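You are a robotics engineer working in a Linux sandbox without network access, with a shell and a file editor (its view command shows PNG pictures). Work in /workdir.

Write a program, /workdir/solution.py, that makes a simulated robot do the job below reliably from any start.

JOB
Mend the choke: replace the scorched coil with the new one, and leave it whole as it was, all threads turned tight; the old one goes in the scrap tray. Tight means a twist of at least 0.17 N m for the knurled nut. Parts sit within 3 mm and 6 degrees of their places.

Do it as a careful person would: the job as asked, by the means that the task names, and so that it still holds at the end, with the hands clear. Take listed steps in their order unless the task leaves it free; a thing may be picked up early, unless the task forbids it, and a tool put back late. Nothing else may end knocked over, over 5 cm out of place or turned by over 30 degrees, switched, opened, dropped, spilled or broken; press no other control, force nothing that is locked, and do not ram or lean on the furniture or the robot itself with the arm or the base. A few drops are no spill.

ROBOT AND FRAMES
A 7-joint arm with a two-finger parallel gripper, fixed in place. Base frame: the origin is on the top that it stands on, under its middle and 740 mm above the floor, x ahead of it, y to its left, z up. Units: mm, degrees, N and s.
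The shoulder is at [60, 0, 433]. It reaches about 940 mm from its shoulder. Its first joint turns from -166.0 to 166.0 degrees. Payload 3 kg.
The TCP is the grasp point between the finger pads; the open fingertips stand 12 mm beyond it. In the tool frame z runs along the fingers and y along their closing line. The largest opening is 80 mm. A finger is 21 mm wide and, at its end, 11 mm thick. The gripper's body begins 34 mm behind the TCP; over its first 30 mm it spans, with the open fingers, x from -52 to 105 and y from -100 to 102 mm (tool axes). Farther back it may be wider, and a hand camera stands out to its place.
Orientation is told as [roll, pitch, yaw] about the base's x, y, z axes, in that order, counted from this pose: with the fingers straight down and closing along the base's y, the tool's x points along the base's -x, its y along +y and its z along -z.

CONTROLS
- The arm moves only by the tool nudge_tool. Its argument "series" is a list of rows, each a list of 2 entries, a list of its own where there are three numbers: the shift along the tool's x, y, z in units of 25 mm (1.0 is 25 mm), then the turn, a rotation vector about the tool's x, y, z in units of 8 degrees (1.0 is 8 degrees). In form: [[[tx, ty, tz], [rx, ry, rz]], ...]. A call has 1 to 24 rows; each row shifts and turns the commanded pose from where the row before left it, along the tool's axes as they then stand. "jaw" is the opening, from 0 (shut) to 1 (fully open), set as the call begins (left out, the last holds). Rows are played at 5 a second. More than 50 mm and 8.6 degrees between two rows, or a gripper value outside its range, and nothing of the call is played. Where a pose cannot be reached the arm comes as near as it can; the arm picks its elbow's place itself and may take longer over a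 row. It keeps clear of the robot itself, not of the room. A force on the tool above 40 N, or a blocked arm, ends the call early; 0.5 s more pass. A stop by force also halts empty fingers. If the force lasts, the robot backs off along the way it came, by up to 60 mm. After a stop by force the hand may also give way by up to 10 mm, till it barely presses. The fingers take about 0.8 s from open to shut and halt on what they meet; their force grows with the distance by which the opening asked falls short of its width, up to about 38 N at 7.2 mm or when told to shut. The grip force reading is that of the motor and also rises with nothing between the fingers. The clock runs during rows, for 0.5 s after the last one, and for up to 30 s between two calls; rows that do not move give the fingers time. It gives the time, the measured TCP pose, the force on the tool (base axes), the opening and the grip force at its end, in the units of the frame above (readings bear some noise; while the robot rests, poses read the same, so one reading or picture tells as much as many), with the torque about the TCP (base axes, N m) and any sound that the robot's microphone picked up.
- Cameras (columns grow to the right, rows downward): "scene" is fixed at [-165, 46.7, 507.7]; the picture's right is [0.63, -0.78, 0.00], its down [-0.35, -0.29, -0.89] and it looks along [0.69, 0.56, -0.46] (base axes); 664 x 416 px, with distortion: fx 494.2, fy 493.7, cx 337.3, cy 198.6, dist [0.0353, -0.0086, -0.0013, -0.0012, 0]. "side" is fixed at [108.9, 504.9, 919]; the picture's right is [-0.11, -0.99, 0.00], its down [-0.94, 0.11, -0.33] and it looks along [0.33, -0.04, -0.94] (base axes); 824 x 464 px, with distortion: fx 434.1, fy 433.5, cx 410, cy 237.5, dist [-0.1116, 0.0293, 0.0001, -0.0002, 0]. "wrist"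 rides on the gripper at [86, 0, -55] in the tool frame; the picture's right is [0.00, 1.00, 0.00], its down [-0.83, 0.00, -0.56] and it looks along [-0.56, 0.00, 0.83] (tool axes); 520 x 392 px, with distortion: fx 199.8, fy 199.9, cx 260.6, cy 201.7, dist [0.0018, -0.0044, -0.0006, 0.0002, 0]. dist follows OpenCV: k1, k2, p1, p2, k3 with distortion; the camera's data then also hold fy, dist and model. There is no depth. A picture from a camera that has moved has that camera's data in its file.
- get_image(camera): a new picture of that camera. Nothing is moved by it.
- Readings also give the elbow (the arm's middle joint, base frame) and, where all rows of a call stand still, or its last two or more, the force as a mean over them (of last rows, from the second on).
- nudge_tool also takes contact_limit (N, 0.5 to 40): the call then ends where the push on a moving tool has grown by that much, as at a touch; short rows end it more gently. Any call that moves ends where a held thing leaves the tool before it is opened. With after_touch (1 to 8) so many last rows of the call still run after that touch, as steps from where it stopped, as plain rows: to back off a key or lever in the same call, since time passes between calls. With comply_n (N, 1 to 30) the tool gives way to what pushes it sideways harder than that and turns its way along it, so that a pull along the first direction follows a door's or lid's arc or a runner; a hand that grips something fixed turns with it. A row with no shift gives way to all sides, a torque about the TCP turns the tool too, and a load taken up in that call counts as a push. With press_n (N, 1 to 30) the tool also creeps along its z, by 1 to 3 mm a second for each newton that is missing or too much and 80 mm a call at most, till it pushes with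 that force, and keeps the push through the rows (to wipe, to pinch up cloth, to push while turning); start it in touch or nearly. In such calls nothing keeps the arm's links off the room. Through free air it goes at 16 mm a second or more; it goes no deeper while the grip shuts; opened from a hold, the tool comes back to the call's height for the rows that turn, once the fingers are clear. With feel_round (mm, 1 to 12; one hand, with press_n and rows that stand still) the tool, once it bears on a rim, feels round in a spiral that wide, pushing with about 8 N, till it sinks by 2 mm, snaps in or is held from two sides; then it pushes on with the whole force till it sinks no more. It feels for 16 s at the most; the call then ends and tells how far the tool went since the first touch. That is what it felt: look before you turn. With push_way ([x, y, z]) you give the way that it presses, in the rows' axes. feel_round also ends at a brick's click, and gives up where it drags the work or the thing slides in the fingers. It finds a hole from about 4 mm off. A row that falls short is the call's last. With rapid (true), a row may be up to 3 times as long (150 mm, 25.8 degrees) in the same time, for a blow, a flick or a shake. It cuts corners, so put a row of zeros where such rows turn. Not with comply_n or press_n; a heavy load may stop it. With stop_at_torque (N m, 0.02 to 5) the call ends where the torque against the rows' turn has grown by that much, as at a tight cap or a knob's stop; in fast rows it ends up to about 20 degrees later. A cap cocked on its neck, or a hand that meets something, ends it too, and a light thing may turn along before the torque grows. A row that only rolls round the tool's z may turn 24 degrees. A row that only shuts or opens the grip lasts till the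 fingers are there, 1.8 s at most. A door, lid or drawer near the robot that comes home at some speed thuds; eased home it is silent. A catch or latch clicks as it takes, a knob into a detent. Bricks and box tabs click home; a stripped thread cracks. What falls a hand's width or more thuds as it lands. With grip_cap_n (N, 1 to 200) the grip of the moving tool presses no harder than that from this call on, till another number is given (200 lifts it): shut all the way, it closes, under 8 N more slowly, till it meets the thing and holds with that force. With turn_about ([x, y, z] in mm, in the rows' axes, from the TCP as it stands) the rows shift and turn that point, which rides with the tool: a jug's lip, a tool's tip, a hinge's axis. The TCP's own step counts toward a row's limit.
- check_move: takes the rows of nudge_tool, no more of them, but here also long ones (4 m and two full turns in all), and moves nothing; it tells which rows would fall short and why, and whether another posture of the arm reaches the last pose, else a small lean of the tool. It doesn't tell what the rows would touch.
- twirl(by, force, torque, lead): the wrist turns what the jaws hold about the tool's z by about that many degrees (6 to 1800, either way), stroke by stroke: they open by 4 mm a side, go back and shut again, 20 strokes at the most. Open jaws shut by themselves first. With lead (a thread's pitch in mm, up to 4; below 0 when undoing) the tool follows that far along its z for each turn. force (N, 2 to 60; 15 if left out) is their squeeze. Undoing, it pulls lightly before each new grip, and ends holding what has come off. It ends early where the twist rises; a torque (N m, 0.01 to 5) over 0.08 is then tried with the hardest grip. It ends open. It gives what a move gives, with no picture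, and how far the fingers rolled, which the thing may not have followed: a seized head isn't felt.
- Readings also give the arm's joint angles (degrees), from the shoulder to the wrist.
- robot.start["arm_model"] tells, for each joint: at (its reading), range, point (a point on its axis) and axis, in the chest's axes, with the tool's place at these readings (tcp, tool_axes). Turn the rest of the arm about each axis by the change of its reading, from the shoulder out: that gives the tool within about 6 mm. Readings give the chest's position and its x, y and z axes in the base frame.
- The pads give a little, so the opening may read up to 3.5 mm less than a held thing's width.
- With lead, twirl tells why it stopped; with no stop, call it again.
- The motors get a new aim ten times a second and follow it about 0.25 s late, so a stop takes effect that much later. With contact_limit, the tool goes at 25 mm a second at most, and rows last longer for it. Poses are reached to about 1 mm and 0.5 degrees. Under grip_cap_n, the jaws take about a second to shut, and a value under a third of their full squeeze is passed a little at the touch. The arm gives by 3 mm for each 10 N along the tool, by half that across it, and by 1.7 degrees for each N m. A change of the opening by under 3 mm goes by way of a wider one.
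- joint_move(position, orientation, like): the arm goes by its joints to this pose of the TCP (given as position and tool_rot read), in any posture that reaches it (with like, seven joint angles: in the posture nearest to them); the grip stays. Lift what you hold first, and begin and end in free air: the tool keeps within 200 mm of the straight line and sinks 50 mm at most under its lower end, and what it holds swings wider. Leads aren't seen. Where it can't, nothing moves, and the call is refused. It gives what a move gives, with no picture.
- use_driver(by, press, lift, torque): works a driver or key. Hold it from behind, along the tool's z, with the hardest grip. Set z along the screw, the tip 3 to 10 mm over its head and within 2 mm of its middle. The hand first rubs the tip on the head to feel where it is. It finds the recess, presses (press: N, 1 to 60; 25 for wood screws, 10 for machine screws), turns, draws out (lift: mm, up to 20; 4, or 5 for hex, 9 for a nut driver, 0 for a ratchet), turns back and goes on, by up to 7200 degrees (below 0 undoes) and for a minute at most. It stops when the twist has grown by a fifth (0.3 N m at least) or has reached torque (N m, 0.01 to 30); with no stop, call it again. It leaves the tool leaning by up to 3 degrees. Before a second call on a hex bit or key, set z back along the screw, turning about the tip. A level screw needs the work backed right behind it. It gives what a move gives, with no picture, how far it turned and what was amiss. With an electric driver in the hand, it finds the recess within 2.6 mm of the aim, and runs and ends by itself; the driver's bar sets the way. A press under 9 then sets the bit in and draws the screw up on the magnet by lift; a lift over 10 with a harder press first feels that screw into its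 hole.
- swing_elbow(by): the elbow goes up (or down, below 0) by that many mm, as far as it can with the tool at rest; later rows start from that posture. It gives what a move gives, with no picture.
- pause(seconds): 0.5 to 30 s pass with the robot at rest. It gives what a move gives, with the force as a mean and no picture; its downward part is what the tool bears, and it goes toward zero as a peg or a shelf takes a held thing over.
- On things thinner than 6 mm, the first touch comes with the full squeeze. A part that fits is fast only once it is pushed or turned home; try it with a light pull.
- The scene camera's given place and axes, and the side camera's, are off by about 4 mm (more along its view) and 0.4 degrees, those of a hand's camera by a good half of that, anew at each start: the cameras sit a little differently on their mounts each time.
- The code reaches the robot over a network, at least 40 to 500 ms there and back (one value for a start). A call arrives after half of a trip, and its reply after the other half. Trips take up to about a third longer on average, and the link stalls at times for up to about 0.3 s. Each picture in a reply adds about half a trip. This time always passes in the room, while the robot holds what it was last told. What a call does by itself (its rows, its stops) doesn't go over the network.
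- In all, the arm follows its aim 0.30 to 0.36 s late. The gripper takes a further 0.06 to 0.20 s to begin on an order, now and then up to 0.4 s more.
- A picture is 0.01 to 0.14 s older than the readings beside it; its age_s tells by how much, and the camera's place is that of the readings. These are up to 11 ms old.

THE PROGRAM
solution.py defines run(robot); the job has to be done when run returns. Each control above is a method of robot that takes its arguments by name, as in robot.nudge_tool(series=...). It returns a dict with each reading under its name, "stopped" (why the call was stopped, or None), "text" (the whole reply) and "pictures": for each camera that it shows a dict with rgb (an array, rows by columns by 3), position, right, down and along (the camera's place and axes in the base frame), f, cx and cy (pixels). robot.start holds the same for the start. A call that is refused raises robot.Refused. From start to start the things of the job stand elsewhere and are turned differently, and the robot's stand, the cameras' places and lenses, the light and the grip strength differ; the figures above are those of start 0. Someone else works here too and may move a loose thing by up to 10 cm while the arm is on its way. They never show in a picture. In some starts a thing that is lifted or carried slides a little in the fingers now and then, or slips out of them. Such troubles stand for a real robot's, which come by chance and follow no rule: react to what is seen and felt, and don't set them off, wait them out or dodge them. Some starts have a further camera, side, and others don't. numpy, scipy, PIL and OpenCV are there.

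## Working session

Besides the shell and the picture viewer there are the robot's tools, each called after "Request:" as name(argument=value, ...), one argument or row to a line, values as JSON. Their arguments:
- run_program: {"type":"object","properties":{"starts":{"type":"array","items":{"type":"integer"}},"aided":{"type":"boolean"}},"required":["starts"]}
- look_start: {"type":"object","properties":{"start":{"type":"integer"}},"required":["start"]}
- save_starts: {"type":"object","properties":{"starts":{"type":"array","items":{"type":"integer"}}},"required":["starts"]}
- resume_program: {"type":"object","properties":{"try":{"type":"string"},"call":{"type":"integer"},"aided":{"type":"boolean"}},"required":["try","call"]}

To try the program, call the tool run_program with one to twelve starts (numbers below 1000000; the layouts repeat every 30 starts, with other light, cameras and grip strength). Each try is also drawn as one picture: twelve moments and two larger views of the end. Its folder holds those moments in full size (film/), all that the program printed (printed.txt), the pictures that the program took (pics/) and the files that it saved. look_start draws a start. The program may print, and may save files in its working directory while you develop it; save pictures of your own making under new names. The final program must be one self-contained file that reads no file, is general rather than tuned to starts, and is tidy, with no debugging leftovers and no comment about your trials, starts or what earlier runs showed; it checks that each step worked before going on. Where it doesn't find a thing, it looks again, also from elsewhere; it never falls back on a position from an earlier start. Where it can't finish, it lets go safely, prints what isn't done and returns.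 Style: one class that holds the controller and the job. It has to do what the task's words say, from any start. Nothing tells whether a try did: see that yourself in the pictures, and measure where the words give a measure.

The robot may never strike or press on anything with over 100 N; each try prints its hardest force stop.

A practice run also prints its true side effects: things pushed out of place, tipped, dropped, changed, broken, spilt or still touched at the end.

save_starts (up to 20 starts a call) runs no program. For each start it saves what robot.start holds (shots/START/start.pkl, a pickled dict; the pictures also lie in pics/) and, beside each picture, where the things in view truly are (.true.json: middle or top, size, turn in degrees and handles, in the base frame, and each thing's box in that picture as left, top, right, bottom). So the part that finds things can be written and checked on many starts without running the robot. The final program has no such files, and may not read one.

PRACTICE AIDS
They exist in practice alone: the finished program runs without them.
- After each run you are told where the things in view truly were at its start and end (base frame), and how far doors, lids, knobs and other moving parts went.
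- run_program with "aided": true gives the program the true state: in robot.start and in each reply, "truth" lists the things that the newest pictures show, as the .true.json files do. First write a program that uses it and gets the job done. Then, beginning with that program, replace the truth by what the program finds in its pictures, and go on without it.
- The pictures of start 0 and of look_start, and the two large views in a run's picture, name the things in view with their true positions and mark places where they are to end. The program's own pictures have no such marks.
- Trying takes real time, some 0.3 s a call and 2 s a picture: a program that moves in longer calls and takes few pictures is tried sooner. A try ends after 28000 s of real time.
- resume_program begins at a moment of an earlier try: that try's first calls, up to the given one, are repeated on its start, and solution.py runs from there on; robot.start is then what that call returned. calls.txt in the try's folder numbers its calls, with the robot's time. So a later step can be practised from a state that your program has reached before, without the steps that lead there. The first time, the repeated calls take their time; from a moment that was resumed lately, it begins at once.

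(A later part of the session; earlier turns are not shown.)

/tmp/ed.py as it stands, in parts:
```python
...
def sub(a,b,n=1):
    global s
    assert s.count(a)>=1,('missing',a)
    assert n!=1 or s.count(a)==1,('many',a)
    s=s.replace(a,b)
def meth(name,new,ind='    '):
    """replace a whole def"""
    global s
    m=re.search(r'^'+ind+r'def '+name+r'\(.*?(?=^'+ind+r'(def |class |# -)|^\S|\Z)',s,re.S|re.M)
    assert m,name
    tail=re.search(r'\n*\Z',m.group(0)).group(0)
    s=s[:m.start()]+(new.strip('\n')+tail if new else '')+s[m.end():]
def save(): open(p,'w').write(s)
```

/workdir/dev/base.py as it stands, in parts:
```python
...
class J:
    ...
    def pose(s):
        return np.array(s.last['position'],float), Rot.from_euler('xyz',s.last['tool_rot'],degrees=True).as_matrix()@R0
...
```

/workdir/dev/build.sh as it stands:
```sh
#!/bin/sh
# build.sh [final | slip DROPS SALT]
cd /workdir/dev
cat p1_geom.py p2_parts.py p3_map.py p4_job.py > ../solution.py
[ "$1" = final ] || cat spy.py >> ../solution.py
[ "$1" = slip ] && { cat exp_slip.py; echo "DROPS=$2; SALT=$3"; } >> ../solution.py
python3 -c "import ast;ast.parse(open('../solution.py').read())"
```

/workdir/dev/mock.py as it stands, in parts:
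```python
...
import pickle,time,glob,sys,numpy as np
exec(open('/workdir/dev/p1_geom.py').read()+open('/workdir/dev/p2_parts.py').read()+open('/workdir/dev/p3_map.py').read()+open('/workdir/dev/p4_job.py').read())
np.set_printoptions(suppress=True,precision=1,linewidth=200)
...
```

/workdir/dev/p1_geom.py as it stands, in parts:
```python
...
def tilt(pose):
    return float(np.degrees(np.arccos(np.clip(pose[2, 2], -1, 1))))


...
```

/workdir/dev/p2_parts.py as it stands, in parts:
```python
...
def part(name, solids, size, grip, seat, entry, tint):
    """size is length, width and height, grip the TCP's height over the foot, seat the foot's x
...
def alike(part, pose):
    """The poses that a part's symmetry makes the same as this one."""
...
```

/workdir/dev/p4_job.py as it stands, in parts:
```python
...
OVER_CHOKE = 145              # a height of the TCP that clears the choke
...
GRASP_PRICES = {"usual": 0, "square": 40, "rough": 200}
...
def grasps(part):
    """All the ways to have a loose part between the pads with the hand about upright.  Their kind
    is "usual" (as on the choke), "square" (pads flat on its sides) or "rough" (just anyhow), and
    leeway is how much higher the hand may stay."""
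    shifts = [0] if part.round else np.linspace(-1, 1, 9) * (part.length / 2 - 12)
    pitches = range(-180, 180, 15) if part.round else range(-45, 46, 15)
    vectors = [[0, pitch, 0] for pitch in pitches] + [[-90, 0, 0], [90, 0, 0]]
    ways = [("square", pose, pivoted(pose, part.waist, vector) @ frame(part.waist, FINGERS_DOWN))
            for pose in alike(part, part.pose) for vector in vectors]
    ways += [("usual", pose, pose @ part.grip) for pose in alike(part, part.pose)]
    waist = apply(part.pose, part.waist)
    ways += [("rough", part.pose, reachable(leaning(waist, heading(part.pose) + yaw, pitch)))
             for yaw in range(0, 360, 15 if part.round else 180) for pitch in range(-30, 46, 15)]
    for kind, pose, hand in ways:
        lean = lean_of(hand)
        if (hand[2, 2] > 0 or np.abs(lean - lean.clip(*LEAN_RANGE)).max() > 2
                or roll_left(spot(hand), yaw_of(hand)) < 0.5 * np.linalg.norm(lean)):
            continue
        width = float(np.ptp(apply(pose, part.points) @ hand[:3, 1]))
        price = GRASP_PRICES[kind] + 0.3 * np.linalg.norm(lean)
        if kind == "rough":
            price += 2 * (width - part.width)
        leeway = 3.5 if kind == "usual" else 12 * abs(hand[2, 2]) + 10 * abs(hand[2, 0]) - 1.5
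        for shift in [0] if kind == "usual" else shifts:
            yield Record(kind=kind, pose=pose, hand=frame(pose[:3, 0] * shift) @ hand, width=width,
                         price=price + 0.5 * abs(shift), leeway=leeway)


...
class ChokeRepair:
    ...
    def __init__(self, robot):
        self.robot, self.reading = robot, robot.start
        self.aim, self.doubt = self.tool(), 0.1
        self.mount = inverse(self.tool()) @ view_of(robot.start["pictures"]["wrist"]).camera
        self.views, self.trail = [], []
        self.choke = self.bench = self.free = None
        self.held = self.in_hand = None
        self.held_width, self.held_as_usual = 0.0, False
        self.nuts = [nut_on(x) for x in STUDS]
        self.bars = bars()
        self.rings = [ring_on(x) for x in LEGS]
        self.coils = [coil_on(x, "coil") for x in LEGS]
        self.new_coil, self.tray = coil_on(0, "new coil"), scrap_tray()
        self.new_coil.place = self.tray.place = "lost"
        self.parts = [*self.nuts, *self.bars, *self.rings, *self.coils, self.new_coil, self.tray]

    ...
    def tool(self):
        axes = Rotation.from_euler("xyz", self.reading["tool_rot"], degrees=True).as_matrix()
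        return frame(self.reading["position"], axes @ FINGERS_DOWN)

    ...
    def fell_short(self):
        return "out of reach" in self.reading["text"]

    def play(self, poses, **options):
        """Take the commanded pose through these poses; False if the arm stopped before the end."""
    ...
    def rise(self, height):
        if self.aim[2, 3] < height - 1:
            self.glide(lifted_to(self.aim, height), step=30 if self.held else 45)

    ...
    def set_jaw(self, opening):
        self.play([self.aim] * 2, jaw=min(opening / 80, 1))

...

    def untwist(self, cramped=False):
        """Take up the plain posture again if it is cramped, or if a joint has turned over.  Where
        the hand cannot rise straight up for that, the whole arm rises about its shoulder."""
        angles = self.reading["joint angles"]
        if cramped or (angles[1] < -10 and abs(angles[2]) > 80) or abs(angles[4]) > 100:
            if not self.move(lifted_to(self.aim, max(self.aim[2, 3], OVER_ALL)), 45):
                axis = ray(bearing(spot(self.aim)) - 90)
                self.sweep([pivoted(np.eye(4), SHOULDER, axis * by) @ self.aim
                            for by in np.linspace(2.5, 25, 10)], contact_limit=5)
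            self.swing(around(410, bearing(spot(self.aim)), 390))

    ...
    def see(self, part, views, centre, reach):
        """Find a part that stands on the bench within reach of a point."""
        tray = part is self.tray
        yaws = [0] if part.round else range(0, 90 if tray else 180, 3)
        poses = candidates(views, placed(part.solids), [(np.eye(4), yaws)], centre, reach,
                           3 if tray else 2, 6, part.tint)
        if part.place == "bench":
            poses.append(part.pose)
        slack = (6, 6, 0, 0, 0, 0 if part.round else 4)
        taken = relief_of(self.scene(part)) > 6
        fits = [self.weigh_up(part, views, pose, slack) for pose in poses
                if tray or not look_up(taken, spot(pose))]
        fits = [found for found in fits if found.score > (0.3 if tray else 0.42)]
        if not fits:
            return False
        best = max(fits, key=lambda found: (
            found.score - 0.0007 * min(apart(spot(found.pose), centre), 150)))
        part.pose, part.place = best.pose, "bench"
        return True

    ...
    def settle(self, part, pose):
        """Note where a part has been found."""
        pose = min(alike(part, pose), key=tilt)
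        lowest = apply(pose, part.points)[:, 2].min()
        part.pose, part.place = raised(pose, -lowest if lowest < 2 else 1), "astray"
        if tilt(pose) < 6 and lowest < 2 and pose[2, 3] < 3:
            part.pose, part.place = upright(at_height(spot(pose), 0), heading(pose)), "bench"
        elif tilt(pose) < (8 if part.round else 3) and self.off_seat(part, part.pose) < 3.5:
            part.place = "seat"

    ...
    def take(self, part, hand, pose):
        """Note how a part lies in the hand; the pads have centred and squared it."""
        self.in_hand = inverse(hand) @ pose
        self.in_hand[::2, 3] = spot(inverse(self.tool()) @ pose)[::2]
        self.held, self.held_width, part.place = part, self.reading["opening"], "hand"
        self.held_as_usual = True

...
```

```bash
cd /workdir && sed -n 860,1310p dev/p4_job.py
```

```text
            if len(goals) and all(look_up(low, apply(pose, rim)).min() >= least for pose in swing):
                shifts, outline = (goals - origin)[:, None], apply(swing[-1], rim)
                left = np.array([look_up(low, share * shifts + outline).min(1)
                                 for share in (0.2, 0.4, 0.6, 0.8, 1)])
                headroom = np.min([look_up(high, goals + ray(facing) * x) for x in STUDS], axis=0)
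                cost = (np.linalg.norm(goals - origin, axis=1) + 2.5 * abs(twist) + 30 * bool(twist)
                        + 2 * np.maximum(30 - left[-1], 0) + 4 * np.maximum(60 - headroom, 0))
                cost[left.min(0) < least] = np.inf
                if cost.min() < best[0]:
                    best = (cost.min(), [swing[-1], upright(goals[cost.argmin()], facing)])
        if best[1] is None:
            raise RuntimeError("there is no room to bring the nuts within reach")
        return best[1]

    # -------------------------------------------------------------------------------- handling

    def haul(self, way, along):
        """Slide the whole choke through these poses by one place on its clamp bar, taking some of
        its weight; a little more on the way out, where the arm sags as it pushes."""
        grips = [hand_at([along, 0, CLAMP_MIDDLE], side) for side in (0, 180)]
        grip = max(grips, key=lambda grip: min(
            10, *(roll_left(spot(pose @ grip), yaw_of(pose @ grip)) for pose in way))
            - 0.01 * abs(yaw_of(way[0] @ grip) - self.yaw()))
        self.travel(lifted_to(way[0] @ grip, 160), jaw=0.55)
        self.check_choke(self.look())
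        self.glide(raised(way[0] @ grip, 30), step=20)
        if self.lower(way[0] @ grip, 6, force=6, fine=4):
            raise Setback("the fingers met something beside the clamp bar")
        self.set_jaw(0)
        if abs(self.reading["opening"] - 24) > 4:
            raise Setback("the fingers missed the clamp bar")
        lift = 11 if radius(spot(way[-1] @ grip)) > radius(spot(self.aim)) else 9
        gripped, poses = self.tool(), route(self.aim, raised(way[0] @ grip, 9), 3)
        for pose in way[1:]:
            poses += route(poses[-1], raised(pose @ grip, lift), 6)
        self.play(poses)
        self.move(lifted_to(self.aim, CLAMP_MIDDLE), 3)
        moved = self.tool() @ inverse(gripped) @ self.choke
        self.choke = upright(at_height(spot(moved), 0), heading(moved))
        self.set_jaw(44)
        self.rise(160)
        self.study_choke()

    def slide(self, goal):
        """Swing the choke by the end that has further to go, and then shift it by its middle."""
        twist = wrap(heading(goal) - heading(self.choke))
        if abs(twist) > 4:
            ways = np.linalg.norm(apply(goal, STUD_FEET) - apply(self.choke, STUD_FEET), axis=1)
            side = np.sign(ways[1] - ways[0])
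            self.haul([pivoted(self.choke, [-120 * side, 0, 0], UP * by)
                       for by in np.linspace(0, twist + np.sign(twist), 9)], 65 * side)
        shift = spot(goal) - spot(self.choke)
        if np.linalg.norm(shift) > 6:
            way = [self.choke, frame(shift + 4 * shift / np.linalg.norm(shift)) @ self.choke]
            places = np.arange(-45, 46, 15)
            reach = radius([apply(pose, np.outer(places, [1, 0, 0])) for pose in way])
            cost = np.abs(places) + 10 * np.abs(reach - reach.clip(320, 765)).sum(0)
            self.haul(way, places[cost.argmin()])

    def bring_in_reach(self):
        if not self.nuts_in_reach(spot(self.choke), heading(self.choke)):
            for goal in self.plan_slide():
                self.trail.append(self.choke)
                self.slide(goal)
            if not self.nuts_in_reach(spot(self.choke), heading(self.choke)):
                raise Setback("the choke did not slide all the way")

    def slide_back(self):
        """Return the choke along the way it came."""
        while len(self.trail) > 1:
            self.slide(self.trail[-1])
            self.trail.pop()
        for home in self.trail * 3:
            self.slide(home)
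        if any(apart(spot(self.choke), spot(home)) > 25 for home in self.trail):
            raise Setback("the choke did not slide all the way")

    def close_on(self, part, hand, least, most):
        """Go down round a part and grip it; its width should be between two values."""
        if not self.lower(hand, 4, force=5):
            self.home_in(hand)
        elif self.aim[2, 3] > hand[2, 3] + 3:
            raise Setback(f"the fingers came down on something at the {part.name}")
        self.set_jaw(0)
        if not least - 3 < self.reading["opening"] < most + 1.8:
            raise Setback(f"the fingers did not close on the {part.name}")

    def take(self, part, hand, pose):
        """Note how a part lies in the hand; the pads have centred and squared it."""
        self.in_hand = inverse(hand) @ pose
        self.in_hand[::2, 3] = spot(inverse(self.tool()) @ pose)[::2]
        self.held, self.held_width, part.place = part, self.reading["opening"], "hand"
        self.held_as_usual = True

    def release(self, place):
        part = self.held
        part.pose, part.place, self.held = self.tool() @ self.in_hand, place, None
        self.set_jaw(self.held_width + 14)

    def foot_height(self):
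        return apply(self.tool() @ self.in_hand, self.held.points)[:, 2].min()

    def reach_for_seated(self, part, yaw):
        """Hover over a part on the choke, check that all is in place, and grip it."""
        pose = upright(spot(self.seat_of(part)), yaw)
        self.travel(lifted_to(pose @ part.grip, 160), jaw=(part.width + 14) / 80)
        self.check_choke(self.look())
        self.close_on(part, pose @ part.grip, part.width, part.width)
        return pose

    def lift_off(self, part):
        wanted = self.yaw() if part.park is None else unwound(spot(part.park), heading(part.park))
        yaw = min(self.seat_yaws(part), key=lambda yaw: abs(yaw - wanted))
        pose = self.reach_for_seated(part, yaw)
        self.take(part, pose @ part.grip, pose)
        part.facing = round(yaw - heading(self.choke))
        if not self.move(raised(self.aim, part.entry - part.seat[2] + 8), 5, contact_limit=20):
            raise Setback(f"the {part.name} is stuck")

    def nut_is_fast(self):
        """Try the gripped nut with a light pull, and go back if it holds."""
        start, height = self.aim, self.reading["position"][2]
        self.move(raised(start, 5), 2.5)
        self.play([self.aim] * 3)
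        pull = -self.reading.get("mean force", self.reading["force"])[2]
        fast = pull > 3.5 or self.reading["position"][2] < height + 1.2
        if fast:
            self.move(start, 4)
        return fast

    def unscrew(self, nut):
        stroke = np.ptp(ROLL_RANGE)
        yaw = self.seat_yaws(nut)[0] - stroke
        self.reach_for_seated(nut, yaw)
        for _ in range(14):
            self.roll(stroke, lead=min(stroke / 360, THREAD - nut.off), jaw=0)
            nut.off = min(nut.off + stroke / 360, THREAD)
            if abs(self.reading["opening"] - nut.width) > 3:
                raise Setback("the fingers lost the nut")
            if nut.off == THREAD and not self.nut_is_fast():
                self.take(nut, self.tool(), self.tool() @ inverse(nut.grip))
                self.glide(raised(self.aim, 20), step=5)
                return
            self.roll(yaw - self.yaw(), jaw=(nut.width + 12) / 80)
        raise RuntimeError("a nut does not come off")

    def drag(self, part):
        """Move a part out from where the fingers cannot get round it."""
        plan = self.plan_drag(part)
        part.place = "lost"
        self.travel(lifted_to(plan.hand, max(plan.hand[2, 3] + 60, OVER_CHOKE)), jaw=0)
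        self.lower(raised(plan.hand, 0 if plan.gap else -8), 14, force=4)
        if abs(self.aim[2, 3] - plan.hand[2, 3]) < 5:
            push = dict(press_n=10, push_way=(-self.aim[2, :3]).round(4).tolist())
            if plan.gap:
                push = dict(contact_limit=15)
            self.play([self.aim] * 5, **push)
            stroke = plan.shift * (1 + plan.gap / np.linalg.norm(plan.shift))
            self.move(frame(stroke) @ self.aim, 5, **push)
            part.pose = frame(plan.shift) @ part.pose
        self.glide(raised(self.aim, 20), step=5)
        raise Setback(f"the fingers cannot get round the {part.name}")

    def look_closely(self, part, grasp):
        """Correct a grasp of a part on the bench by a picture from just above it."""
        if not self.see(part, [self.look()], spot(grasp.pose), 130):
            part.place = "lost"
            raise Setback(f"the {part.name} is not where it was")
        pose = min(alike(part, part.pose), key=lambda pose: np.abs(pose - grasp.pose)[:3, :3].max())
        if part.round:
            pose = frame(spot(pose), grasp.pose[:3, :3])
        change = pose @ inverse(grasp.pose)
        if apart(spot(pose), spot(grasp.pose)) > 12 or abs(heading(change)) > 8:
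            raise Setback(f"the {part.name} had moved")
        grasp.hand, grasp.pose = change @ grasp.hand, pose

    def pick_up(self, part):
        grasp = self.plan_grasp(part)
        if grasp is None:
            self.drag(part)
        part.tried.append(grasp.hand)
        self.travel(raised(grasp.hand, 85), jaw=min((grasp.width + 14) / 80, 1))
        if part.place == "bench":
            self.look_closely(part, grasp)
        part.place = "lost"
        least = part.height if grasp.kind == "rough" else grasp.width
        self.close_on(part, grasp.hand, least, grasp.width)
        self.take(part, grasp.hand, grasp.pose)
        self.held_as_usual = grasp.kind == "usual"
        if not self.move(raised(self.aim, 25), 5, contact_limit=15):
            self.release("lost")
            raise Setback(f"the {part.name} is caught")
        if self.held_as_usual:
            part.tried.pop()

    def take_up(self, part):
        """Get a part into the fingers, wherever it is."""
        if part.place == "lost":
            self.hunt(part)
        if part.place == "seat":
            remove = self.unscrew if part.threaded else self.lift_off
            remove(part)
        elif part.place != "hand":
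            self.pick_up(part)

    def set_down(self, foot, yaw):
        """Lower the held part until it stands; True if that is at the expected height.  One that is
        held anyhow may hang askew, so it is pressed flat."""
        goal = standing(self.held, self.in_hand, foot, yaw)
        if self.aim[2, 3] > goal[2, 3] + 50:
            self.glide(raised(goal, 42), step=20)
        touched = self.lower(raised(goal, -8), 17)
        if touched and not self.held_as_usual and self.foot_height() > foot[2] + 5:
            self.move(goal, 2, contact_limit=8)
        return touched and abs(self.foot_height() - foot[2]) < (8.5 if self.held_as_usual else 25)

    def set_aside(self):
        """Stand the held part on the bench.  After a makeshift grip that is a setback, since the
        part has to be looked at and taken anew."""
        part = self.held
        if not self.find_parking(part, self.in_hand, self.aim):
            raise RuntimeError(f"there is no room on the bench for the {part.name}")
        foot, yaw = spot(part.park), heading(part.park)
        try:
            self.carry(standing(part, self.in_hand, foot, yaw))
            if not self.set_down(foot, yaw):
                self.held_as_usual = False
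                raise Setback(f"the bench is not clear for the {part.name}")
        except Setback:
            if self.held:
                part.tried.append(part.park)
            raise
        if not self.held_as_usual:
            self.release("lost")
            raise Setback(f"the {part.name} needs a new grip")
        self.release("bench")
        part.pose = upright(at_height(spot(part.pose), 0), heading(part.pose))

    def is_down(self):
        """Whether the held part is on its seat.  One that seems a little high may only have slid
        in the fingers, which a picture tells."""
        part, seat = self.held, self.seat_of(self.held)
        high = self.foot_height() - seat[2, 3]
        if not 3 < high < 10:
            return abs(high) <= 3
        views, slack = [self.look()], (1, 1, 0.7, 0, 0, 0.3)
        down, up = (fit(views, placed(part.solids), pose, slack, self.scene(), spans=(4, 2.5))
                    for pose in (seat, lifted_to(seat, part.entry)))
        return down.score > max(up.score, 0.3)

    def insert(self):
        """Put the held part over its posts and down on its seat."""
        part = self.held
        part.off = THREAD * part.threaded
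        foot = spot(self.seat_of(part))
        yaw = min(self.seat_yaws(part), key=lambda yaw: abs(yaw - self.yaw()))
        self.carry(standing(part, self.in_hand, foot, yaw))
        for along, across, twist in ATTEMPTS[:3 if part.round else None]:
            shift = ray(yaw) * along + ray(yaw + 90) * across
            goal = standing(part, self.in_hand, foot + shift, yaw + twist)
            entry = raised(goal, part.entry - foot[2])
            self.glide(raised(entry, 10), step=10)
            self.home_in(raised(entry, 10))
            touched = self.lower(raised(entry, -4), 10, force=2, fine=1)
            if not touched or self.foot_height() < part.entry - 2.5:
                touched = self.lower(raised(goal, -8), 15, force=6)
            if not touched:
                break
            if part.round and self.foot_height() > foot[2] + 3:
                self.play([self.aim] * 2, press_n=8, feel_round=4)
            if self.is_down():
                return
            self.glide(lifted_to(self.aim, entry[2, 3] + 10), step=5)
        self.set_aside()
        self.study_choke()
        raise Setback(f"the {part.name} does not go over its posts")

    def turn_nut(self, nut, turns):
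        """Run the gripped nut down by so many turns, with a new grip where the roll ends."""
        goal = nut.off - turns
        while nut.off > goal + 0.01:
            low, high = bearing(spot(self.aim)) + np.array(ROLL_RANGE)
            by = min((nut.off - goal) * 360, high - low)
            if self.yaw() - low < by - 1:
                self.roll(30 * ((high - self.yaw() + 1) // 30), jaw=(nut.width + 12) / 80)
                by = min(by, self.yaw() - low + 1)
            before = self.yaw()
            self.roll(-by, lead=-by / 360, jaw=0)
            if abs(self.reading["opening"] - nut.width) > 3 or before - self.yaw() < 1:
                raise Setback("the fingers lost the nut")
            nut.off -= (before - self.yaw()) / 360

    def creep(self, nut, twist):
        """Turn the gripped nut on in small steps until it has twice resisted with this twist, or
        until the pads only slip on it."""
        felt = [0.0]
        while sum(np.array(felt) > twist) < 2 and sum(np.array(felt) > 0.21) < 14:
            if len(felt) > 150:
                raise RuntimeError("a nut does not get tight")
            if self.yaw() - bearing(spot(self.aim)) < ROLL_RANGE[0] + 8:
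                self.roll(270, lead=-0.5, jaw=(nut.width + 12) / 80)
                self.set_jaw(0)
            step = 7 if felt[-1] < 0.1 else 3
            self.roll(-step)
            nut.off = max(nut.off - step / 360, 0)
            felt.append(self.reading["torque"][2])

    # ------------------------------------------------------------------------------------- job

    def persist(self, step, *arguments):
        """Each step starts from whatever state it finds, so after a setback it is simply redone."""
        for _ in range(20):
            try:
                return step(*arguments)
            except Setback as setback:
                reason = setback
                self.back_off()
        raise RuntimeError(reason)

    def back_off(self):
        """Open the empty fingers and lift them clear."""
        cramped = self.fell_short() and not self.held
        with suppress(Setback):
            if not self.held:
                self.set_jaw(max(self.reading["opening"] + 14, 40))
            self.rise(OVER_CHOKE + 20)
        with suppress(Setback):
            self.untwist(cramped)

    def fetch(self, part):
        """Get a part into the fingers in the usual way, with a new grip if need be."""
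        self.take_up(part)
        if not self.held_as_usual:
            self.set_aside()

    def take_off(self, part):
        self.take_up(part)
        self.set_aside()

    def scrap(self, coil):
        self.fetch(coil)
        for _ in range(3):
            middle = spot(self.tray.pose)
            shift = np.clip(radius(middle).clip(300, 750) - radius(middle), -18, 18)
            foot = around(radius(middle) + shift, bearing(middle), 4)
            hand = self.plan_scrapping(coil, foot)
            self.carry(hand, floor=70)
            if not self.see(self.tray, [self.look()], middle, 130):
                self.set_aside()
                self.see(self.tray, self.look_over(middle, OVER_ALL), middle, 300)
                raise Setback("the tray had moved")
            if apart(spot(self.tray.pose), middle) < 6:
                if not self.set_down(foot, yaw_of(hand)):
                    coil.tried.append(hand)
                    raise Setback("the coil did not reach the tray's floor")
                self.release("tray")
                self.rise(110)
                if self.weigh_up(coil, [self.look()], coil.pose, (4, 4, 3, 0, 0, 0)).score < 0.3:
                    coil.place = "lost"
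                    raise Setback("the coil does not stand in the tray")
                coil.park = None
                return
        raise Setback("the tray does not stay in its place")

    def put_on(self, part):
        if part.place == "lost":
            self.hunt(part)
        if part.place == "seat" and not part.threaded:
            return
        self.fetch(part)
        self.insert()
        if part.threaded:
            part.place, self.held = "seat", None
            self.turn_nut(part, THREAD - 0.3)
            if not self.nut_is_fast():
                self.take(part, self.tool(), self.tool() @ inverse(part.grip))
                raise Setback("the nut has not caught its thread")
            self.set_jaw(part.width + 14)
        else:
            self.release("seat")
            self.rise(160)
            if not self.on_seat(part, [self.look()]):
                part.place = "lost"
                raise Setback(f"the {part.name} is not on its seat")
        part.park = None

    def tighten(self, nut, twist):
        self.reach_for_seated(nut, self.seat_yaws(nut)[0])
        self.creep(nut, twist)
        self.set_jaw(nut.width + 14)

    def steps(self):
        """The job, step by step; each is named before it is done."""
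        yield "finding the choke, the new coil and the tray"
        self.persist(self.survey)
        leg = self.scorched_leg(self.persist(self.study_choke))
        self.bench, self.free = map_bench(self.views, self.scene(), spot(self.choke))
        old_coil, ring = self.coils[leg], self.rings[leg]
        old_coil.name, self.new_coil.seat = "scorched coil", old_coil.seat
        yield "bringing both nuts within reach"
        self.persist(self.bring_in_reach)
        self.plan_layout(ring)
        for part in (*self.nuts, *self.bars, ring):
            yield f"taking off the {part.name}"
            self.persist(self.take_off, part)
        yield "putting the scorched coil in the tray"
        self.persist(self.scrap, old_coil)
        self.persist(self.study_choke)
        for part in (self.new_coil, ring, *reversed(self.bars), *self.nuts):
            yield f"putting on the {part.name}"
            self.persist(self.put_on, part)
        yield "tightening the nuts"
        first, second = self.nuts
        for nut, twist in ((second, 0.12), (first, TIGHT), (second, TIGHT), (first, TIGHT - 0.04)):
            self.persist(self.tighten, nut, twist)
        yield "sliding the choke back to its place"
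        self.persist(self.slide_back)

    def let_go(self):
        """Put down what is held, on the spot if it will go nowhere else, and lift the hand."""
        for _ in range(3):
            with suppress(Setback, RuntimeError):
                if self.held:
                    self.set_aside()
            self.back_off()
        if self.held:
            self.lower(lifted_to(self.aim, 12), 30)
            self.release("lost")
        self.rise(260)

    def run(self):
        doing = None
        try:
            for doing in self.steps():
                pass
            print("The choke is mended and the scorched coil is in the tray.")
        except Exception as trouble:
            print(f"Not done: {doing}, and all that follows it: {trouble}.")
        try:
            self.persist(self.let_go)
        except Exception as trouble:
            print(f"The hand could not be put safely away: {trouble}.")


def run(robot):
    ChokeRepair(robot).run()
```

```bash
cd /workdir && cat dev/p2_parts.py && cat dev/spy.py && cat dev/exp_slip.py && cat dev/ed.py && cat dev/s.sh && ls
```

```text
# --------------------------------------------------------------------------------------- parts

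FINGERS_DOWN = np.diag([-1.0, 1.0, -1.0])
LEGS = (-60.0, 0.0, 60.0)
STUDS = (-102.0, 102.0)
CORE = [block(240, 84, 0, 8), block(150, 26, 8, 22),
        *(drum(5.5, 8, 113, x) for x in STUDS), *(drum(20, 22, 67, x) for x in LEGS),
        *(drum(4.8, 67, 88, x) for x in (LEGS[0], LEGS[2]))]
TRAY = [block(120, 120, 0, 30, corner=4, rim=5, hollow=26)]
NUT = [drum(24.2, 8, 20, bore=7), drum(14, 0, 8, bore=7)]
CLAMP = [block(226, 23.8, 0, 10, corner=5, holes=(102, 8))]
INSULATOR = [block(150, 22, 0, 10, corner=1.5, holes=(60, 7))]
YOKE = [block(150, 26, 0, 14, holes=(60, 7))]
RING = [drum(34, 0, 11, bore=24)]
COIL = [drum(44, 0, 34, bore=23.4)]


def part(name, solids, size, grip, seat, entry, tint):
    """size is length, width and height, grip the TCP's height over the foot, seat the foot's x
    and z in the choke, entry the foot's height as the holes meet their posts, and tint a test of
    the top's red, green and blue.  The long bar is held off its middle, so that the camera sees
    one of its holes.  place is "seat", "hand", "bench", "tray", "astray" or "lost"."""
    length, width, height = size
    across = np.linspace(-0.3, 0.3, 15) * length * (length != width)
    face = np.c_[across, np.zeros(15), np.full(15, height)]
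    if length == width:
        face += ray(np.arange(15) * 24) * 0.42 * width
    return Record(name=name, solids=solids, length=length, width=width, height=height,
                  round=length == width, threaded=solids is NUT, tint=tint, face=face,
                  points=np.vstack([solid.edges[:, :3] for solid in solids]),
                  waist=UP * (solids[0].low + solids[0].high) / 2,
                  grip=frame([-12 * (length > 200), 0, grip], FINGERS_DOWN),
                  seat=np.array([seat[0], 0.0, seat[1]]), entry=entry,
                  place="seat", pose=None, park=None, facing=None, off=0.0, tried=[], doubts=0)


def nut_on(stud):
    return part("knurled nut", NUT, (24.2, 24.2, 20), 15.5, (stud, 101), 113,
                lambda r, g, b: (g > 1.15 * b) & (r - g < 1.2 * (g - b)))


def coil_on(leg, name):
    return part(name, COIL, (44, 44, 34), 36, (leg, 22), 67,
                lambda r, g, b: (r > 1.4 * b) & (g > 1.25 * b))


def ring_on(leg):
    return part("spacer ring", RING, (34, 34, 11), 13.5, (leg, 56), 67,
                lambda r, g, b: (r < 1.25 * g) & (g < 1.55 * b))


def bars():
    """From the top down."""
    return [
        part("clamp bar", CLAMP, (226, 24, 10), 13.5, (0, 91), 113, lambda r, g, b: r < 1.3 * b),
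        part("insulating bar", INSULATOR, (150, 22, 10), 13.5, (0, 81), 88,
             lambda r, g, b: r > 1.2 * g),
        part("iron yoke", YOKE, (150, 26, 14), 14, (0, 67), 88, lambda r, g, b: r < 1.12 * g),
    ]


def scrap_tray():
    return part("scrap tray", TRAY, (120, 120.1, 30), 0, (0, 0), 0, lambda r, g, b: r > 1.25 * g)


def alike(part, pose):
    """The poses that a part's symmetry makes the same as this one."""
    if part.round and 10 < tilt(pose) < 170:
        pose = pose @ upright(UP * 0, np.degrees(np.arctan2(pose[2, 1], pose[2, 0])))
    sides = [pose] if part.threaded else [pose, pivoted(pose, part.waist, [0, 180, 0])]
    return [side @ upright(UP * 0, spin) for side in sides
            for spin in range(0, 360, 15 if part.round else 180)]


def attitudes(part):
    """The ways a part may come to rest, its waist over the origin, and the yaws that differ."""
    if part.round:
        leans = [([0, pitch, 0], range(0, 360, 20) if pitch % 180 else [0])
                 for pitch in range(0, 181 if part.threaded else 91, 18)]
    else:
        leans = [([roll, 0, 0], range(0, 180, 3)) for roll in (0, 22, 90, -22)]
        leans += [([0, pitch, 0], range(0, 360, 3)) for pitch in (5, 12, 22)]
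    poses = [(frame(UP * 0, turn(lean)) @ frame(-part.waist), yaws) for lean, yaws in leans]
    return [(raised(pose, -apply(pose, part.points)[:, 2].min()), yaws) for pose, yaws in poses]


# ======== DEV ONLY ========
import resource; _mem=[0]
import pickle, time, traceback, functools
np.set_printoptions(suppress=True,precision=1,linewidth=250)
_f=None; _log=[]; _depth=[0]; _job=[None]; _truth={}
def say(*a): print(' '*_depth[0]+' '.join(map(str,a)),file=_f,flush=True)
class Spy:
    def __init__(s,r): s._r=r; s.start=r.start; s.Refused=r.Refused; s.n=0; s.last=r.start
    def __getattr__(s,name):
        def call(**k):
            s.n+=1; r=getattr(s._r,name)(**k)
            for t in r.get('truth',[]):
                if 'centre' in t: _truth.setdefault(s.n,[]).append(t)
            if name=='get_image':
                j=_job[0]
                _log.append({'n':s.n,**{k:v for k,v in s.last.items() if k not in('pictures','truth','text')},'truth':r.get('truth',[]),'mount':j.mount.copy(),'choke':j.choke,'held':j.held and j.held.name,'in_hand':j.in_hand,'parts':[(p.name,p.place,p.pose,p.off) for p in j.parts]})
                say('#%d look'%s.n); return r
            s.last=r; s.note=(name,k); return r
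        return call
def _d(x):
    if isinstance(x,Record): return getattr(x,'name','view')
    if isinstance(x,np.ndarray) and x.shape==(4,4): return f'<{spot(x)} {heading(x):.1f}>'
    if isinstance(x,float): return f'{x:.2f}'
    if isinstance(x,(list,tuple)): return '['+','.join(_d(y) for y in x[:6])+']'
    return str(x)
def _err(name,pose):
    if not _truth: return ''
    T=[t for n in range(_job[0].robot.n-6*(name!='choke core'),_job[0].robot.n+1)[::-1] for t in _truth.get(n,[]) if t['name']==name]
    if not T: return 'unseen'
    t=min(T,key=lambda t:np.linalg.norm(np.array(t['centre'])-spot(pose)))
    c=apply(pose,[0,0,t['size'][2]/2])
    return f"ERR {c-t['centre']} yaw {wrap(heading(pose)-t['yaw'],180):.1f} tilt {t['tilt']}"
def _trace(name):
    f=getattr(ChokeRepair,name)
    def g(self,*a,**k):
        say('>',name,*map(_d,a)); _depth[0]+=1
        try: r=f(self,*a,**k)
        except Exception as e:
            if not hasattr(e,'_seen'): e._seen=1; say('!!',type(e).__name__,e)
            raise
        finally:
            _depth[0]-=1; m=resource.getrusage(0).ru_maxrss//1024
            if m>_mem[0]+25: _mem[0]=m; say('MEM',m,name)
        if name=='search_choke': say('  =',r and _d(r.pose),r and _err('choke core',r.pose),_sc)
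        elif name=='see': say('  =',r,r and _d(a[0].pose),r and _err(a[0].name,a[0].pose),_sc)
        elif name in('on_seat','is_down'): say('  =',r,_sc)
        elif name=='plan_grasp': say('  =',r and (spot(r.hand),round(yaw_of(r.hand)),lean_of(r.hand),r.kind,round(r.price),round(r.width),round(righting(inverse(r.hand)@r.pose)[1])))
        elif name=='locate': say('  =',[(round(merit(f),2),spot(f.pose).round().tolist(),round(tilt(f.pose))) for f in r])
        elif name=='hunt': say('  =',a[0].place,apply(inverse(self.choke),spot(a[0].pose)),round(tilt(a[0].pose)),_err(a[0].name,a[0].pose))
        elif name=='plan_drag': say('  =',spot(r.hand),lean_of(r.hand),r.shift,'push' if r.gap else 'top')
        elif name=='plan_parking': say('  =',_d(r))
        elif name=='study_choke': say('  =',_d(self.choke),_err('choke core',self.choke),_sc)
        elif name=='bring_in_reach': np.savez_compressed('map.npz',bench=self.bench,free=self.free)
        elif r is not None and name!='reach_for_seated': say('  =',_d(r))
        _sc.clear()
        return r
    setattr(ChokeRepair,name,g)
_sc=[]; _lf=[0]; _fit=fit; _col=colour_at
def fit(*a,**k):
    r=_lf[0]=_fit(*a,**k); _sc.append((round(r.score,2),r.count)); return r
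def colour_at(*a):
    r=_col(*a); _sc.append('/'.join('%d'%x for x in r)); return r
_play=ChokeRepair.play
def _p(self,poses,**k):
    want=poses[-1]
    try: return _play(self,poses,**k)
    finally:
        l=self.reading; T=self.tool()
        std=('clock','position','tool_rot','force','torque','opening','gripper_force','joint angles','elbow','joints allow','chest','mean force')
        ex=[x for x in l['text'].split('\n') if x and not x.startswith(std)]
        say(f"#{self.robot.n} {l['clock']:.0f}s n{len(poses)}",spot(T),round(self.yaw(),1),'e',spot(T)-spot(want),(T[:3,:3]@turn_between(want[:3,:3],T[:3,:3])),'F',np.array(l.get('mean force',l['force'])),'T%.2f'%l['torque'][2],'op',l['opening'],'j3',round(l['joint angles'][2]),' '.join(f'{a}={_d(b)}' for a,b in k.items()),('STOP '+l['stopped']) if l['stopped'] else '',*ex)
ChokeRepair.play=_p
for _n in 'survey study_choke scorched_leg first_bearing swing bring_in_reach search_choke see on_seat is_down plan_grasp haul drag plan_drag locate hunt plan_parking plan_slide slide take_off scrap put_on tighten unscrew lift_off pick_up set_aside insert turn_nut creep back_off let_go plan_layout'.split():
    if hasattr(ChokeRepair,_n): _trace(_n)
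def run(robot):
    global _f
    _f=open('log.txt','w'); t=time.process_time()
    j=_job[0]=ChokeRepair(Spy(robot))
    try: j.run()
    except Exception: say(traceback.format_exc()); print(traceback.format_exc()[-600:])
    finally: pickle.dump(_log,open('log.pkl','wb')); say('cpu',time.process_time()-t)

# ---- practice only: let some parts fall on their way, to exercise the recovery
_carry=ChokeRepair.carry; _n=[0]; _R=[None]
def _c(self,goal,floor=30):
    if _R[0] is None:
        _R[0]=np.random.default_rng(int(abs(self.robot.start['position'][0])*10)+SALT); _R.append(set(_R[0].choice(16,DROPS,replace=False).tolist()))
    rng=_R[0]
    if not self.held_as_usual: return _carry(self,goal,floor)
    _n[0]+=1
    if _n[0]-1 not in _R[1]: return _carry(self,goal,floor)
    got=[]; self.sweep=lambda poses,**k: got.extend(poses); _carry(self,goal,floor); del self.sweep
    k=int(rng.integers(1,max(2,len(got)-1))); self.sweep(got[:k])
    say('INDUCED',self.held.name,apply(inverse(self.choke),spot(self.tool()@self.in_hand)))
    self.play(got[k:k+2] or [self.aim],jaw=(self.held_width+5)/80); self.set_jaw(0); self.check_hold()
    raise Setback('induced drop did not happen')
ChokeRepair.carry=_c
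import re
p='/workdir/dev/p4_job.py'; s=open(p).read()
def sub(a,b,n=1):
    global s
    assert s.count(a)>=1,('missing',a)
    assert n!=1 or s.count(a)==1,('many',a)
    s=s.replace(a,b)
def meth(name,new,ind='    '):
    """replace a whole def"""
    global s
    m=re.search(r'^'+ind+r'def '+name+r'\(.*?(?=^'+ind+r'(def |class |# -)|^\S|\Z)',s,re.S|re.M)
    assert m,name
    tail=re.search(r'\n*\Z',m.group(0)).group(0)
    s=s[:m.start()]+(new.strip('\n')+tail if new else '')+s[m.end():]
def save(): open(p,'w').write(s)
#!/bin/sh
# summary of runs: s.sh 013
for d in runs/$1_start*; do echo "== $d $(tail -1 $d/log.txt | cut -c1-9) $(grep -c 'press_n' $d/log.txt) feel; $(cat $d/printed.txt | tr '\n' ' ' | cut -c1-200)"; grep -n '!!' $d/log.txt | sed 's/InterruptedError //; s/  */ /g' | cut -c1-130 | head -${2:-8}; done
dev
pics
runs
shots
solution.py
start0
summ.py
```

```bash
cd /workdir && cat dev/calls.py && ls runs | tail -20 && python3 dev/calls.py 044_start85 300 335 | cut -c1-220
```

```text
# calls.py RUN [a b]: calls with the tool's place at each picture
import glob,json,numpy as np,sys
R=f'/workdir/runs/{sys.argv[1]}/'
F=sorted(glob.glob(R+'pics/*_wrist.json'),key=lambda p:int(p.split('/')[-1].split('_')[0]))[1:]
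a,b=(int(x) for x in sys.argv[2:4]) if len(sys.argv)>2 else (0,10**9)
k=0; out=[]; t0=0
for l in open(R+'calls.txt'):
    w=l.split(); n,t=int(w[0]),float(w[1]); s=f"{n}:{w[3][0]}{t-t0:.1f}"+(' '+' '.join(w[4:]) if len(w)>4 else ''); t0=t
    if w[3]=='get_image':
        j=json.load(open(F[k])); M=np.array([j['right'],j['down'],j['along']]).T
        ty=M[:,0]; tz=-0.56*M[:,1]+0.83*M[:,2]; tx=np.cross(ty,tz); p=np.array(j['position'])-86*tx+55*tz
        s+=f" @{t:.0f}s pic{k+1} {p.round().astype(int).tolist()} yaw {np.degrees(np.arctan2(-ty[0],ty[1])):.0f}\n"; k+=1
    if a<=n<=b: out.append(s)
print(' '.join(out))
040_start76
040_start77
040_start78
040_start79
041_start71
042_start71
043_start71
044_start80
044_start81
044_start82
044_start83
044_start84
044_start85
044_start86
044_start87
044_start88
044_start89
045_start82
046_start82
047_start82
300:n2.1 301:g0.2 @710s pic43 [228, 331, 101] yaw 164
 302:n5.0 303:n1.3 304:n1.6 305:n2.0 306:n3.7 307:n1.0 308:n1.1 309:n2.7 310:n17.6 311:n2.3 312:n4.3 313:n4.2 314:n4.0 315:n4.4 316:n4.0 317:n4.1 318:n4.2 319:n3.9 320:n4.0 321:n3.8 322:n2.8 323:n1.8 324:n1.3 325:n2.0 32
 328:n2.5 329:n1.4 330:g0.2 @803s pic45 [560, 491, 333] yaw -46
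 331:n3.6 332:g0.2 @806s pic46 [553, 482, 178] yaw -9
 333:n1.7 334:n1.0 335:g0.2 @809s pic47 [553, 482, 176] yaw 81
```

```bash
cd /workdir && python3 dev/calls.py 044_start87 285 325 | cut -c1-220; ls runs/044_start87; cat runs/044_start87/printed.txt; cat dev/exp_lean.py
```

```text
285:n3.4 286:n1.2 287:n2.6 288:n5.1 289:n3.9 290:n4.2 291:n4.1 292:n4.3 293:n4.1 294:n4.2 295:n4.1 296:n3.9 297:n4.1 298:n3.9 299:n4.1 300:n4.6 301:n3.8 302:n1.4 303:n1.5 304:n1.3 305:n1.5 306:n1.2 307:n3.2 308:n1.1 309:
 310:n2.6 311:n1.6 312:g0.3 @762s pic40 [239, 311, 329] yaw -109
 313:n3.2 314:n2.1 315:g0.3 @768s pic41 [238, 312, 175] yaw -176
 316:n1.9 317:n1.1 318:g0.3 @771s pic42 [238, 312, 176] yaw 94
 319:n1.9 320:n1.1 321:g0.3 @775s pic43 [239, 311, 176] yaw 4
 322:n1.9 323:n3.2 324:n2.2 325:g0.3 @782s pic44 [339, 315, 160] yaw -110

calls.txt
film
film.png
pics
printed.txt
solution.py
The choke is mended and the scorched coil is in the tray.

def run(robot):
    global _f
    _f=open('log.txt','w')
    st=dict(robot.start); st['pictures']=robot.get_image(camera='wrist')['pictures']
    sp=Spy(robot); sp.start=st
    j=_job[0]=ChokeRepair(sp)
    A=lambda t:say(t,j.reading['clock'],j.reading['joint angles'],j.reading['elbow'],j.reading['position'],j.reading['tool_rot'])
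    def S(by):
        try:
            j.reading=sp.swing_elbow(by=by); A('swing %d'%by); say([l for l in j.reading['text'].split('\n') if not l.startswith(('clock','position','tool_rot','force','torque','opening','gripper_force','joint','elbow','chest'))],j.reading['stopped'])
        except robot.Refused as e: say('refused',by,e)
    A('start'); T=j.aim.copy()
    j.move(lifted_to(T,58),20); A('down')
    j.move(lifted_to(j.aim,165),30); A('up')
    S(400); S(200); S(200)
    j.play([j.aim]*2); A('rest')
    j.move(lifted_to(T,58),20); A('down')
    S(200)
    j.move(lifted_to(j.aim,165),30); A('up')
    j.move(hand_at(np.array([450,300,200.]),0),40); A('plain')
    S(200)
    j.play([j.aim]*2); A('rest')
    _f.close(); print('ok')
```

```bash
cd /workdir && mkdir -p dev/old9 && cp dev/p[1-4]_*.py dev/old9/ && cat > /tmp/e1.py <<'EOF'
exec(open('/workdir/dev/ed.py').read())
# elbow
sub('''    def untwist(self, cramped=False):''','''    def raise_elbow(self):
        """Rows let the elbow drift to one side, where it can bring the arm against the robot."""
        for _ in range(2):
            with suppress(self.robot.Refused):
                self.robot.swing_elbow(by=400)
        self.play([self.aim])

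    def untwist(self, cramped=False):''')
meth('back_off','''
    def back_off(self):
        """Open the empty fingers and lift them clear.  If the arm was cramped it takes up a better
        posture; with a part in the hand it first tries to do so without lifting it high."""
        cramped = self.fell_short()
        self.cramps = (self.cramps + 1) * cramped
        with suppress(Setback):
            if not self.held:
                self.set_jaw(max(self.reading["opening"] + 14, 40))
            if cramped:
                self.raise_elbow()
            self.rise(OVER_CHOKE + 20)
        with suppress(Setback):
            self.untwist(self.cramps > 2 * bool(self.held))
''')
sub('''        self.aim, self.doubt = self.tool(), 0.1
        self.mount =''','''        self.aim, self.doubt, self.cramps = self.tool(), 0.1, 0
        self.mount =''')
# bars keep their way round
sub('''        part.pose, part.place = best.pose, "bench"
        return True''','''        part.pose = best.pose if part.pose is None else nearest_alike(part, best.pose, part.pose)
        part.place = "bench"
        return True''')
sub('''        pose = min(alike(part, pose), key=tilt)
''','''        pose = min(alike(part, pose), key=lambda pose: tilt(pose) + swapped(pose, part.pose))
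''')
sub('''        pose = min(alike(part, part.pose), key=lambda pose: np.abs(pose - grasp.pose)[:3, :3].max())
''','''        pose = nearest_alike(part, part.pose, grasp.pose)
''')
sub('''        price = GRASP_PRICES[kind] + 0.3 * np.linalg.norm(lean)
''','''        price = GRASP_PRICES[kind] + 0.3 * np.linalg.norm(lean)
        if kind == "usual" and not part.round:
            price += 30 * swapped(pose, part.pose)
''')
sub('''        self.take(part, grasp.hand, grasp.pose)
        self.held_as_usual = grasp.kind''','''        self.take(part, grasp.hand, grasp.pose)
        if not part.round and swapped(grasp.pose, part.pose):
            part.facing += 180
        self.held_as_usual = grasp.kind''')
save()
p='/workdir/dev/p2_parts.py'; s=open(p).read()
sub('''def attitudes(part):''','''def nearest_alike(part, pose, other):
    return min(alike(part, pose), key=lambda pose: np.abs(pose - other)[:3, :3].max())


def swapped(pose, other):
    """Whether a bar has its ends the other way round in one pose than in the other."""
    return pose[:3, 0] @ other[:3, 0] < 0


def attitudes(part):''')
save()
EOF
python3 /tmp/e1.py && grep -n "def heading" -A4 dev/p1_geom.py && grep -n "def tilt" -A4 dev/p1_geom.py && dev/build.sh && cat dev/mock.py | head -40
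```

```text
85:def heading(pose):
86-    return float(np.degrees(np.arctan2(pose[1, 0], pose[0, 0])))
87-
88-
89-def tilt(pose):
89:def tilt(pose):
90-    return float(np.degrees(np.arccos(np.clip(pose[2, 2], -1, 1))))
91-
92-
93-def inverse(pose):
# offline planning tests with a kinematic fake robot
import pickle,time,glob,sys,numpy as np
exec(open('/workdir/dev/p1_geom.py').read()+open('/workdir/dev/p2_parts.py').read()+open('/workdir/dev/p3_map.py').read()+open('/workdir/dev/p4_job.py').read())
np.set_printoptions(suppress=True,precision=1,linewidth=200)
class Fake:
    Refused=ValueError
    def __init__(s,start): s.start=start; s.rows=0; s.path=[]
    def nudge_tool(s,series,**k):
        for t,r in series:
            assert np.linalg.norm(t)<=2 and np.linalg.norm(r)<=3
            s.T=nudged(s.T,np.r_[np.array(t)*25,np.array(r)*8]); s.rows+=1; s.path.append(spot(s.T))
        return dict(position=spot(s.T),tool_rot=Rotation.from_matrix(s.T[:3,:3]@FINGERS_DOWN).as_euler('xyz',degrees=True),text='',stopped=None,opening=80)|{'joint angles':[0]*7}
def setup(run):
    n=int(run.split('start')[1]); st=pickle.load(open(f'/workdir/shots/{n%30}/start.pkl','rb'))
    j=ChokeRepair(Fake(st)); j.robot.T=j.tool(); m=np.load(f'/workdir/runs/{run}/map.npz'); j.bench,j.free=m['bench'],m['free']
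    L=pickle.load(open(f'/workdir/runs/{run}/log.pkl','rb')); e=[e for e in L if e['choke'] is not None and e['parts'][-1][2] is not None and e['parts'][-2][2] is not None][2]
    j.choke=e['choke']; j.new_coil.pose,j.tray.pose=e['parts'][-2][2],e['parts'][-1][2]; j.new_coil.place=j.tray.place='bench'
    return j
def picture(j,extra=()):
    im=np.zeros(j.bench.shape+(3,),np.uint8); im[j.free]=(70,70,70); im[j.bench]+=np.uint8([0,70,0])
    im[relief_of(j.scene())>0]=(0,0,255)
    for p in j.parts:
        if p.park is not None: im[relief_of(placed(p.solids,p.park))>0]=(0,255,255); im[stamp(apply(p.park,[[-x,0,0] for x in range(60,100,3)]))]=(255,120,0)
    for pts in extra: im[stamp(pts)]=(255,255,255)
    cv2.circle(im,(212,200),156,(255,255,0),1); c=cells(spot(j.choke)*.8)
    return cv2.resize(cv2.copyMakeBorder(im,80,80,80,80,0)[c[1]:c[1]+160,c[0]:c[0]+160][::-1],None,fx=2,fy=2,interpolation=0)
```

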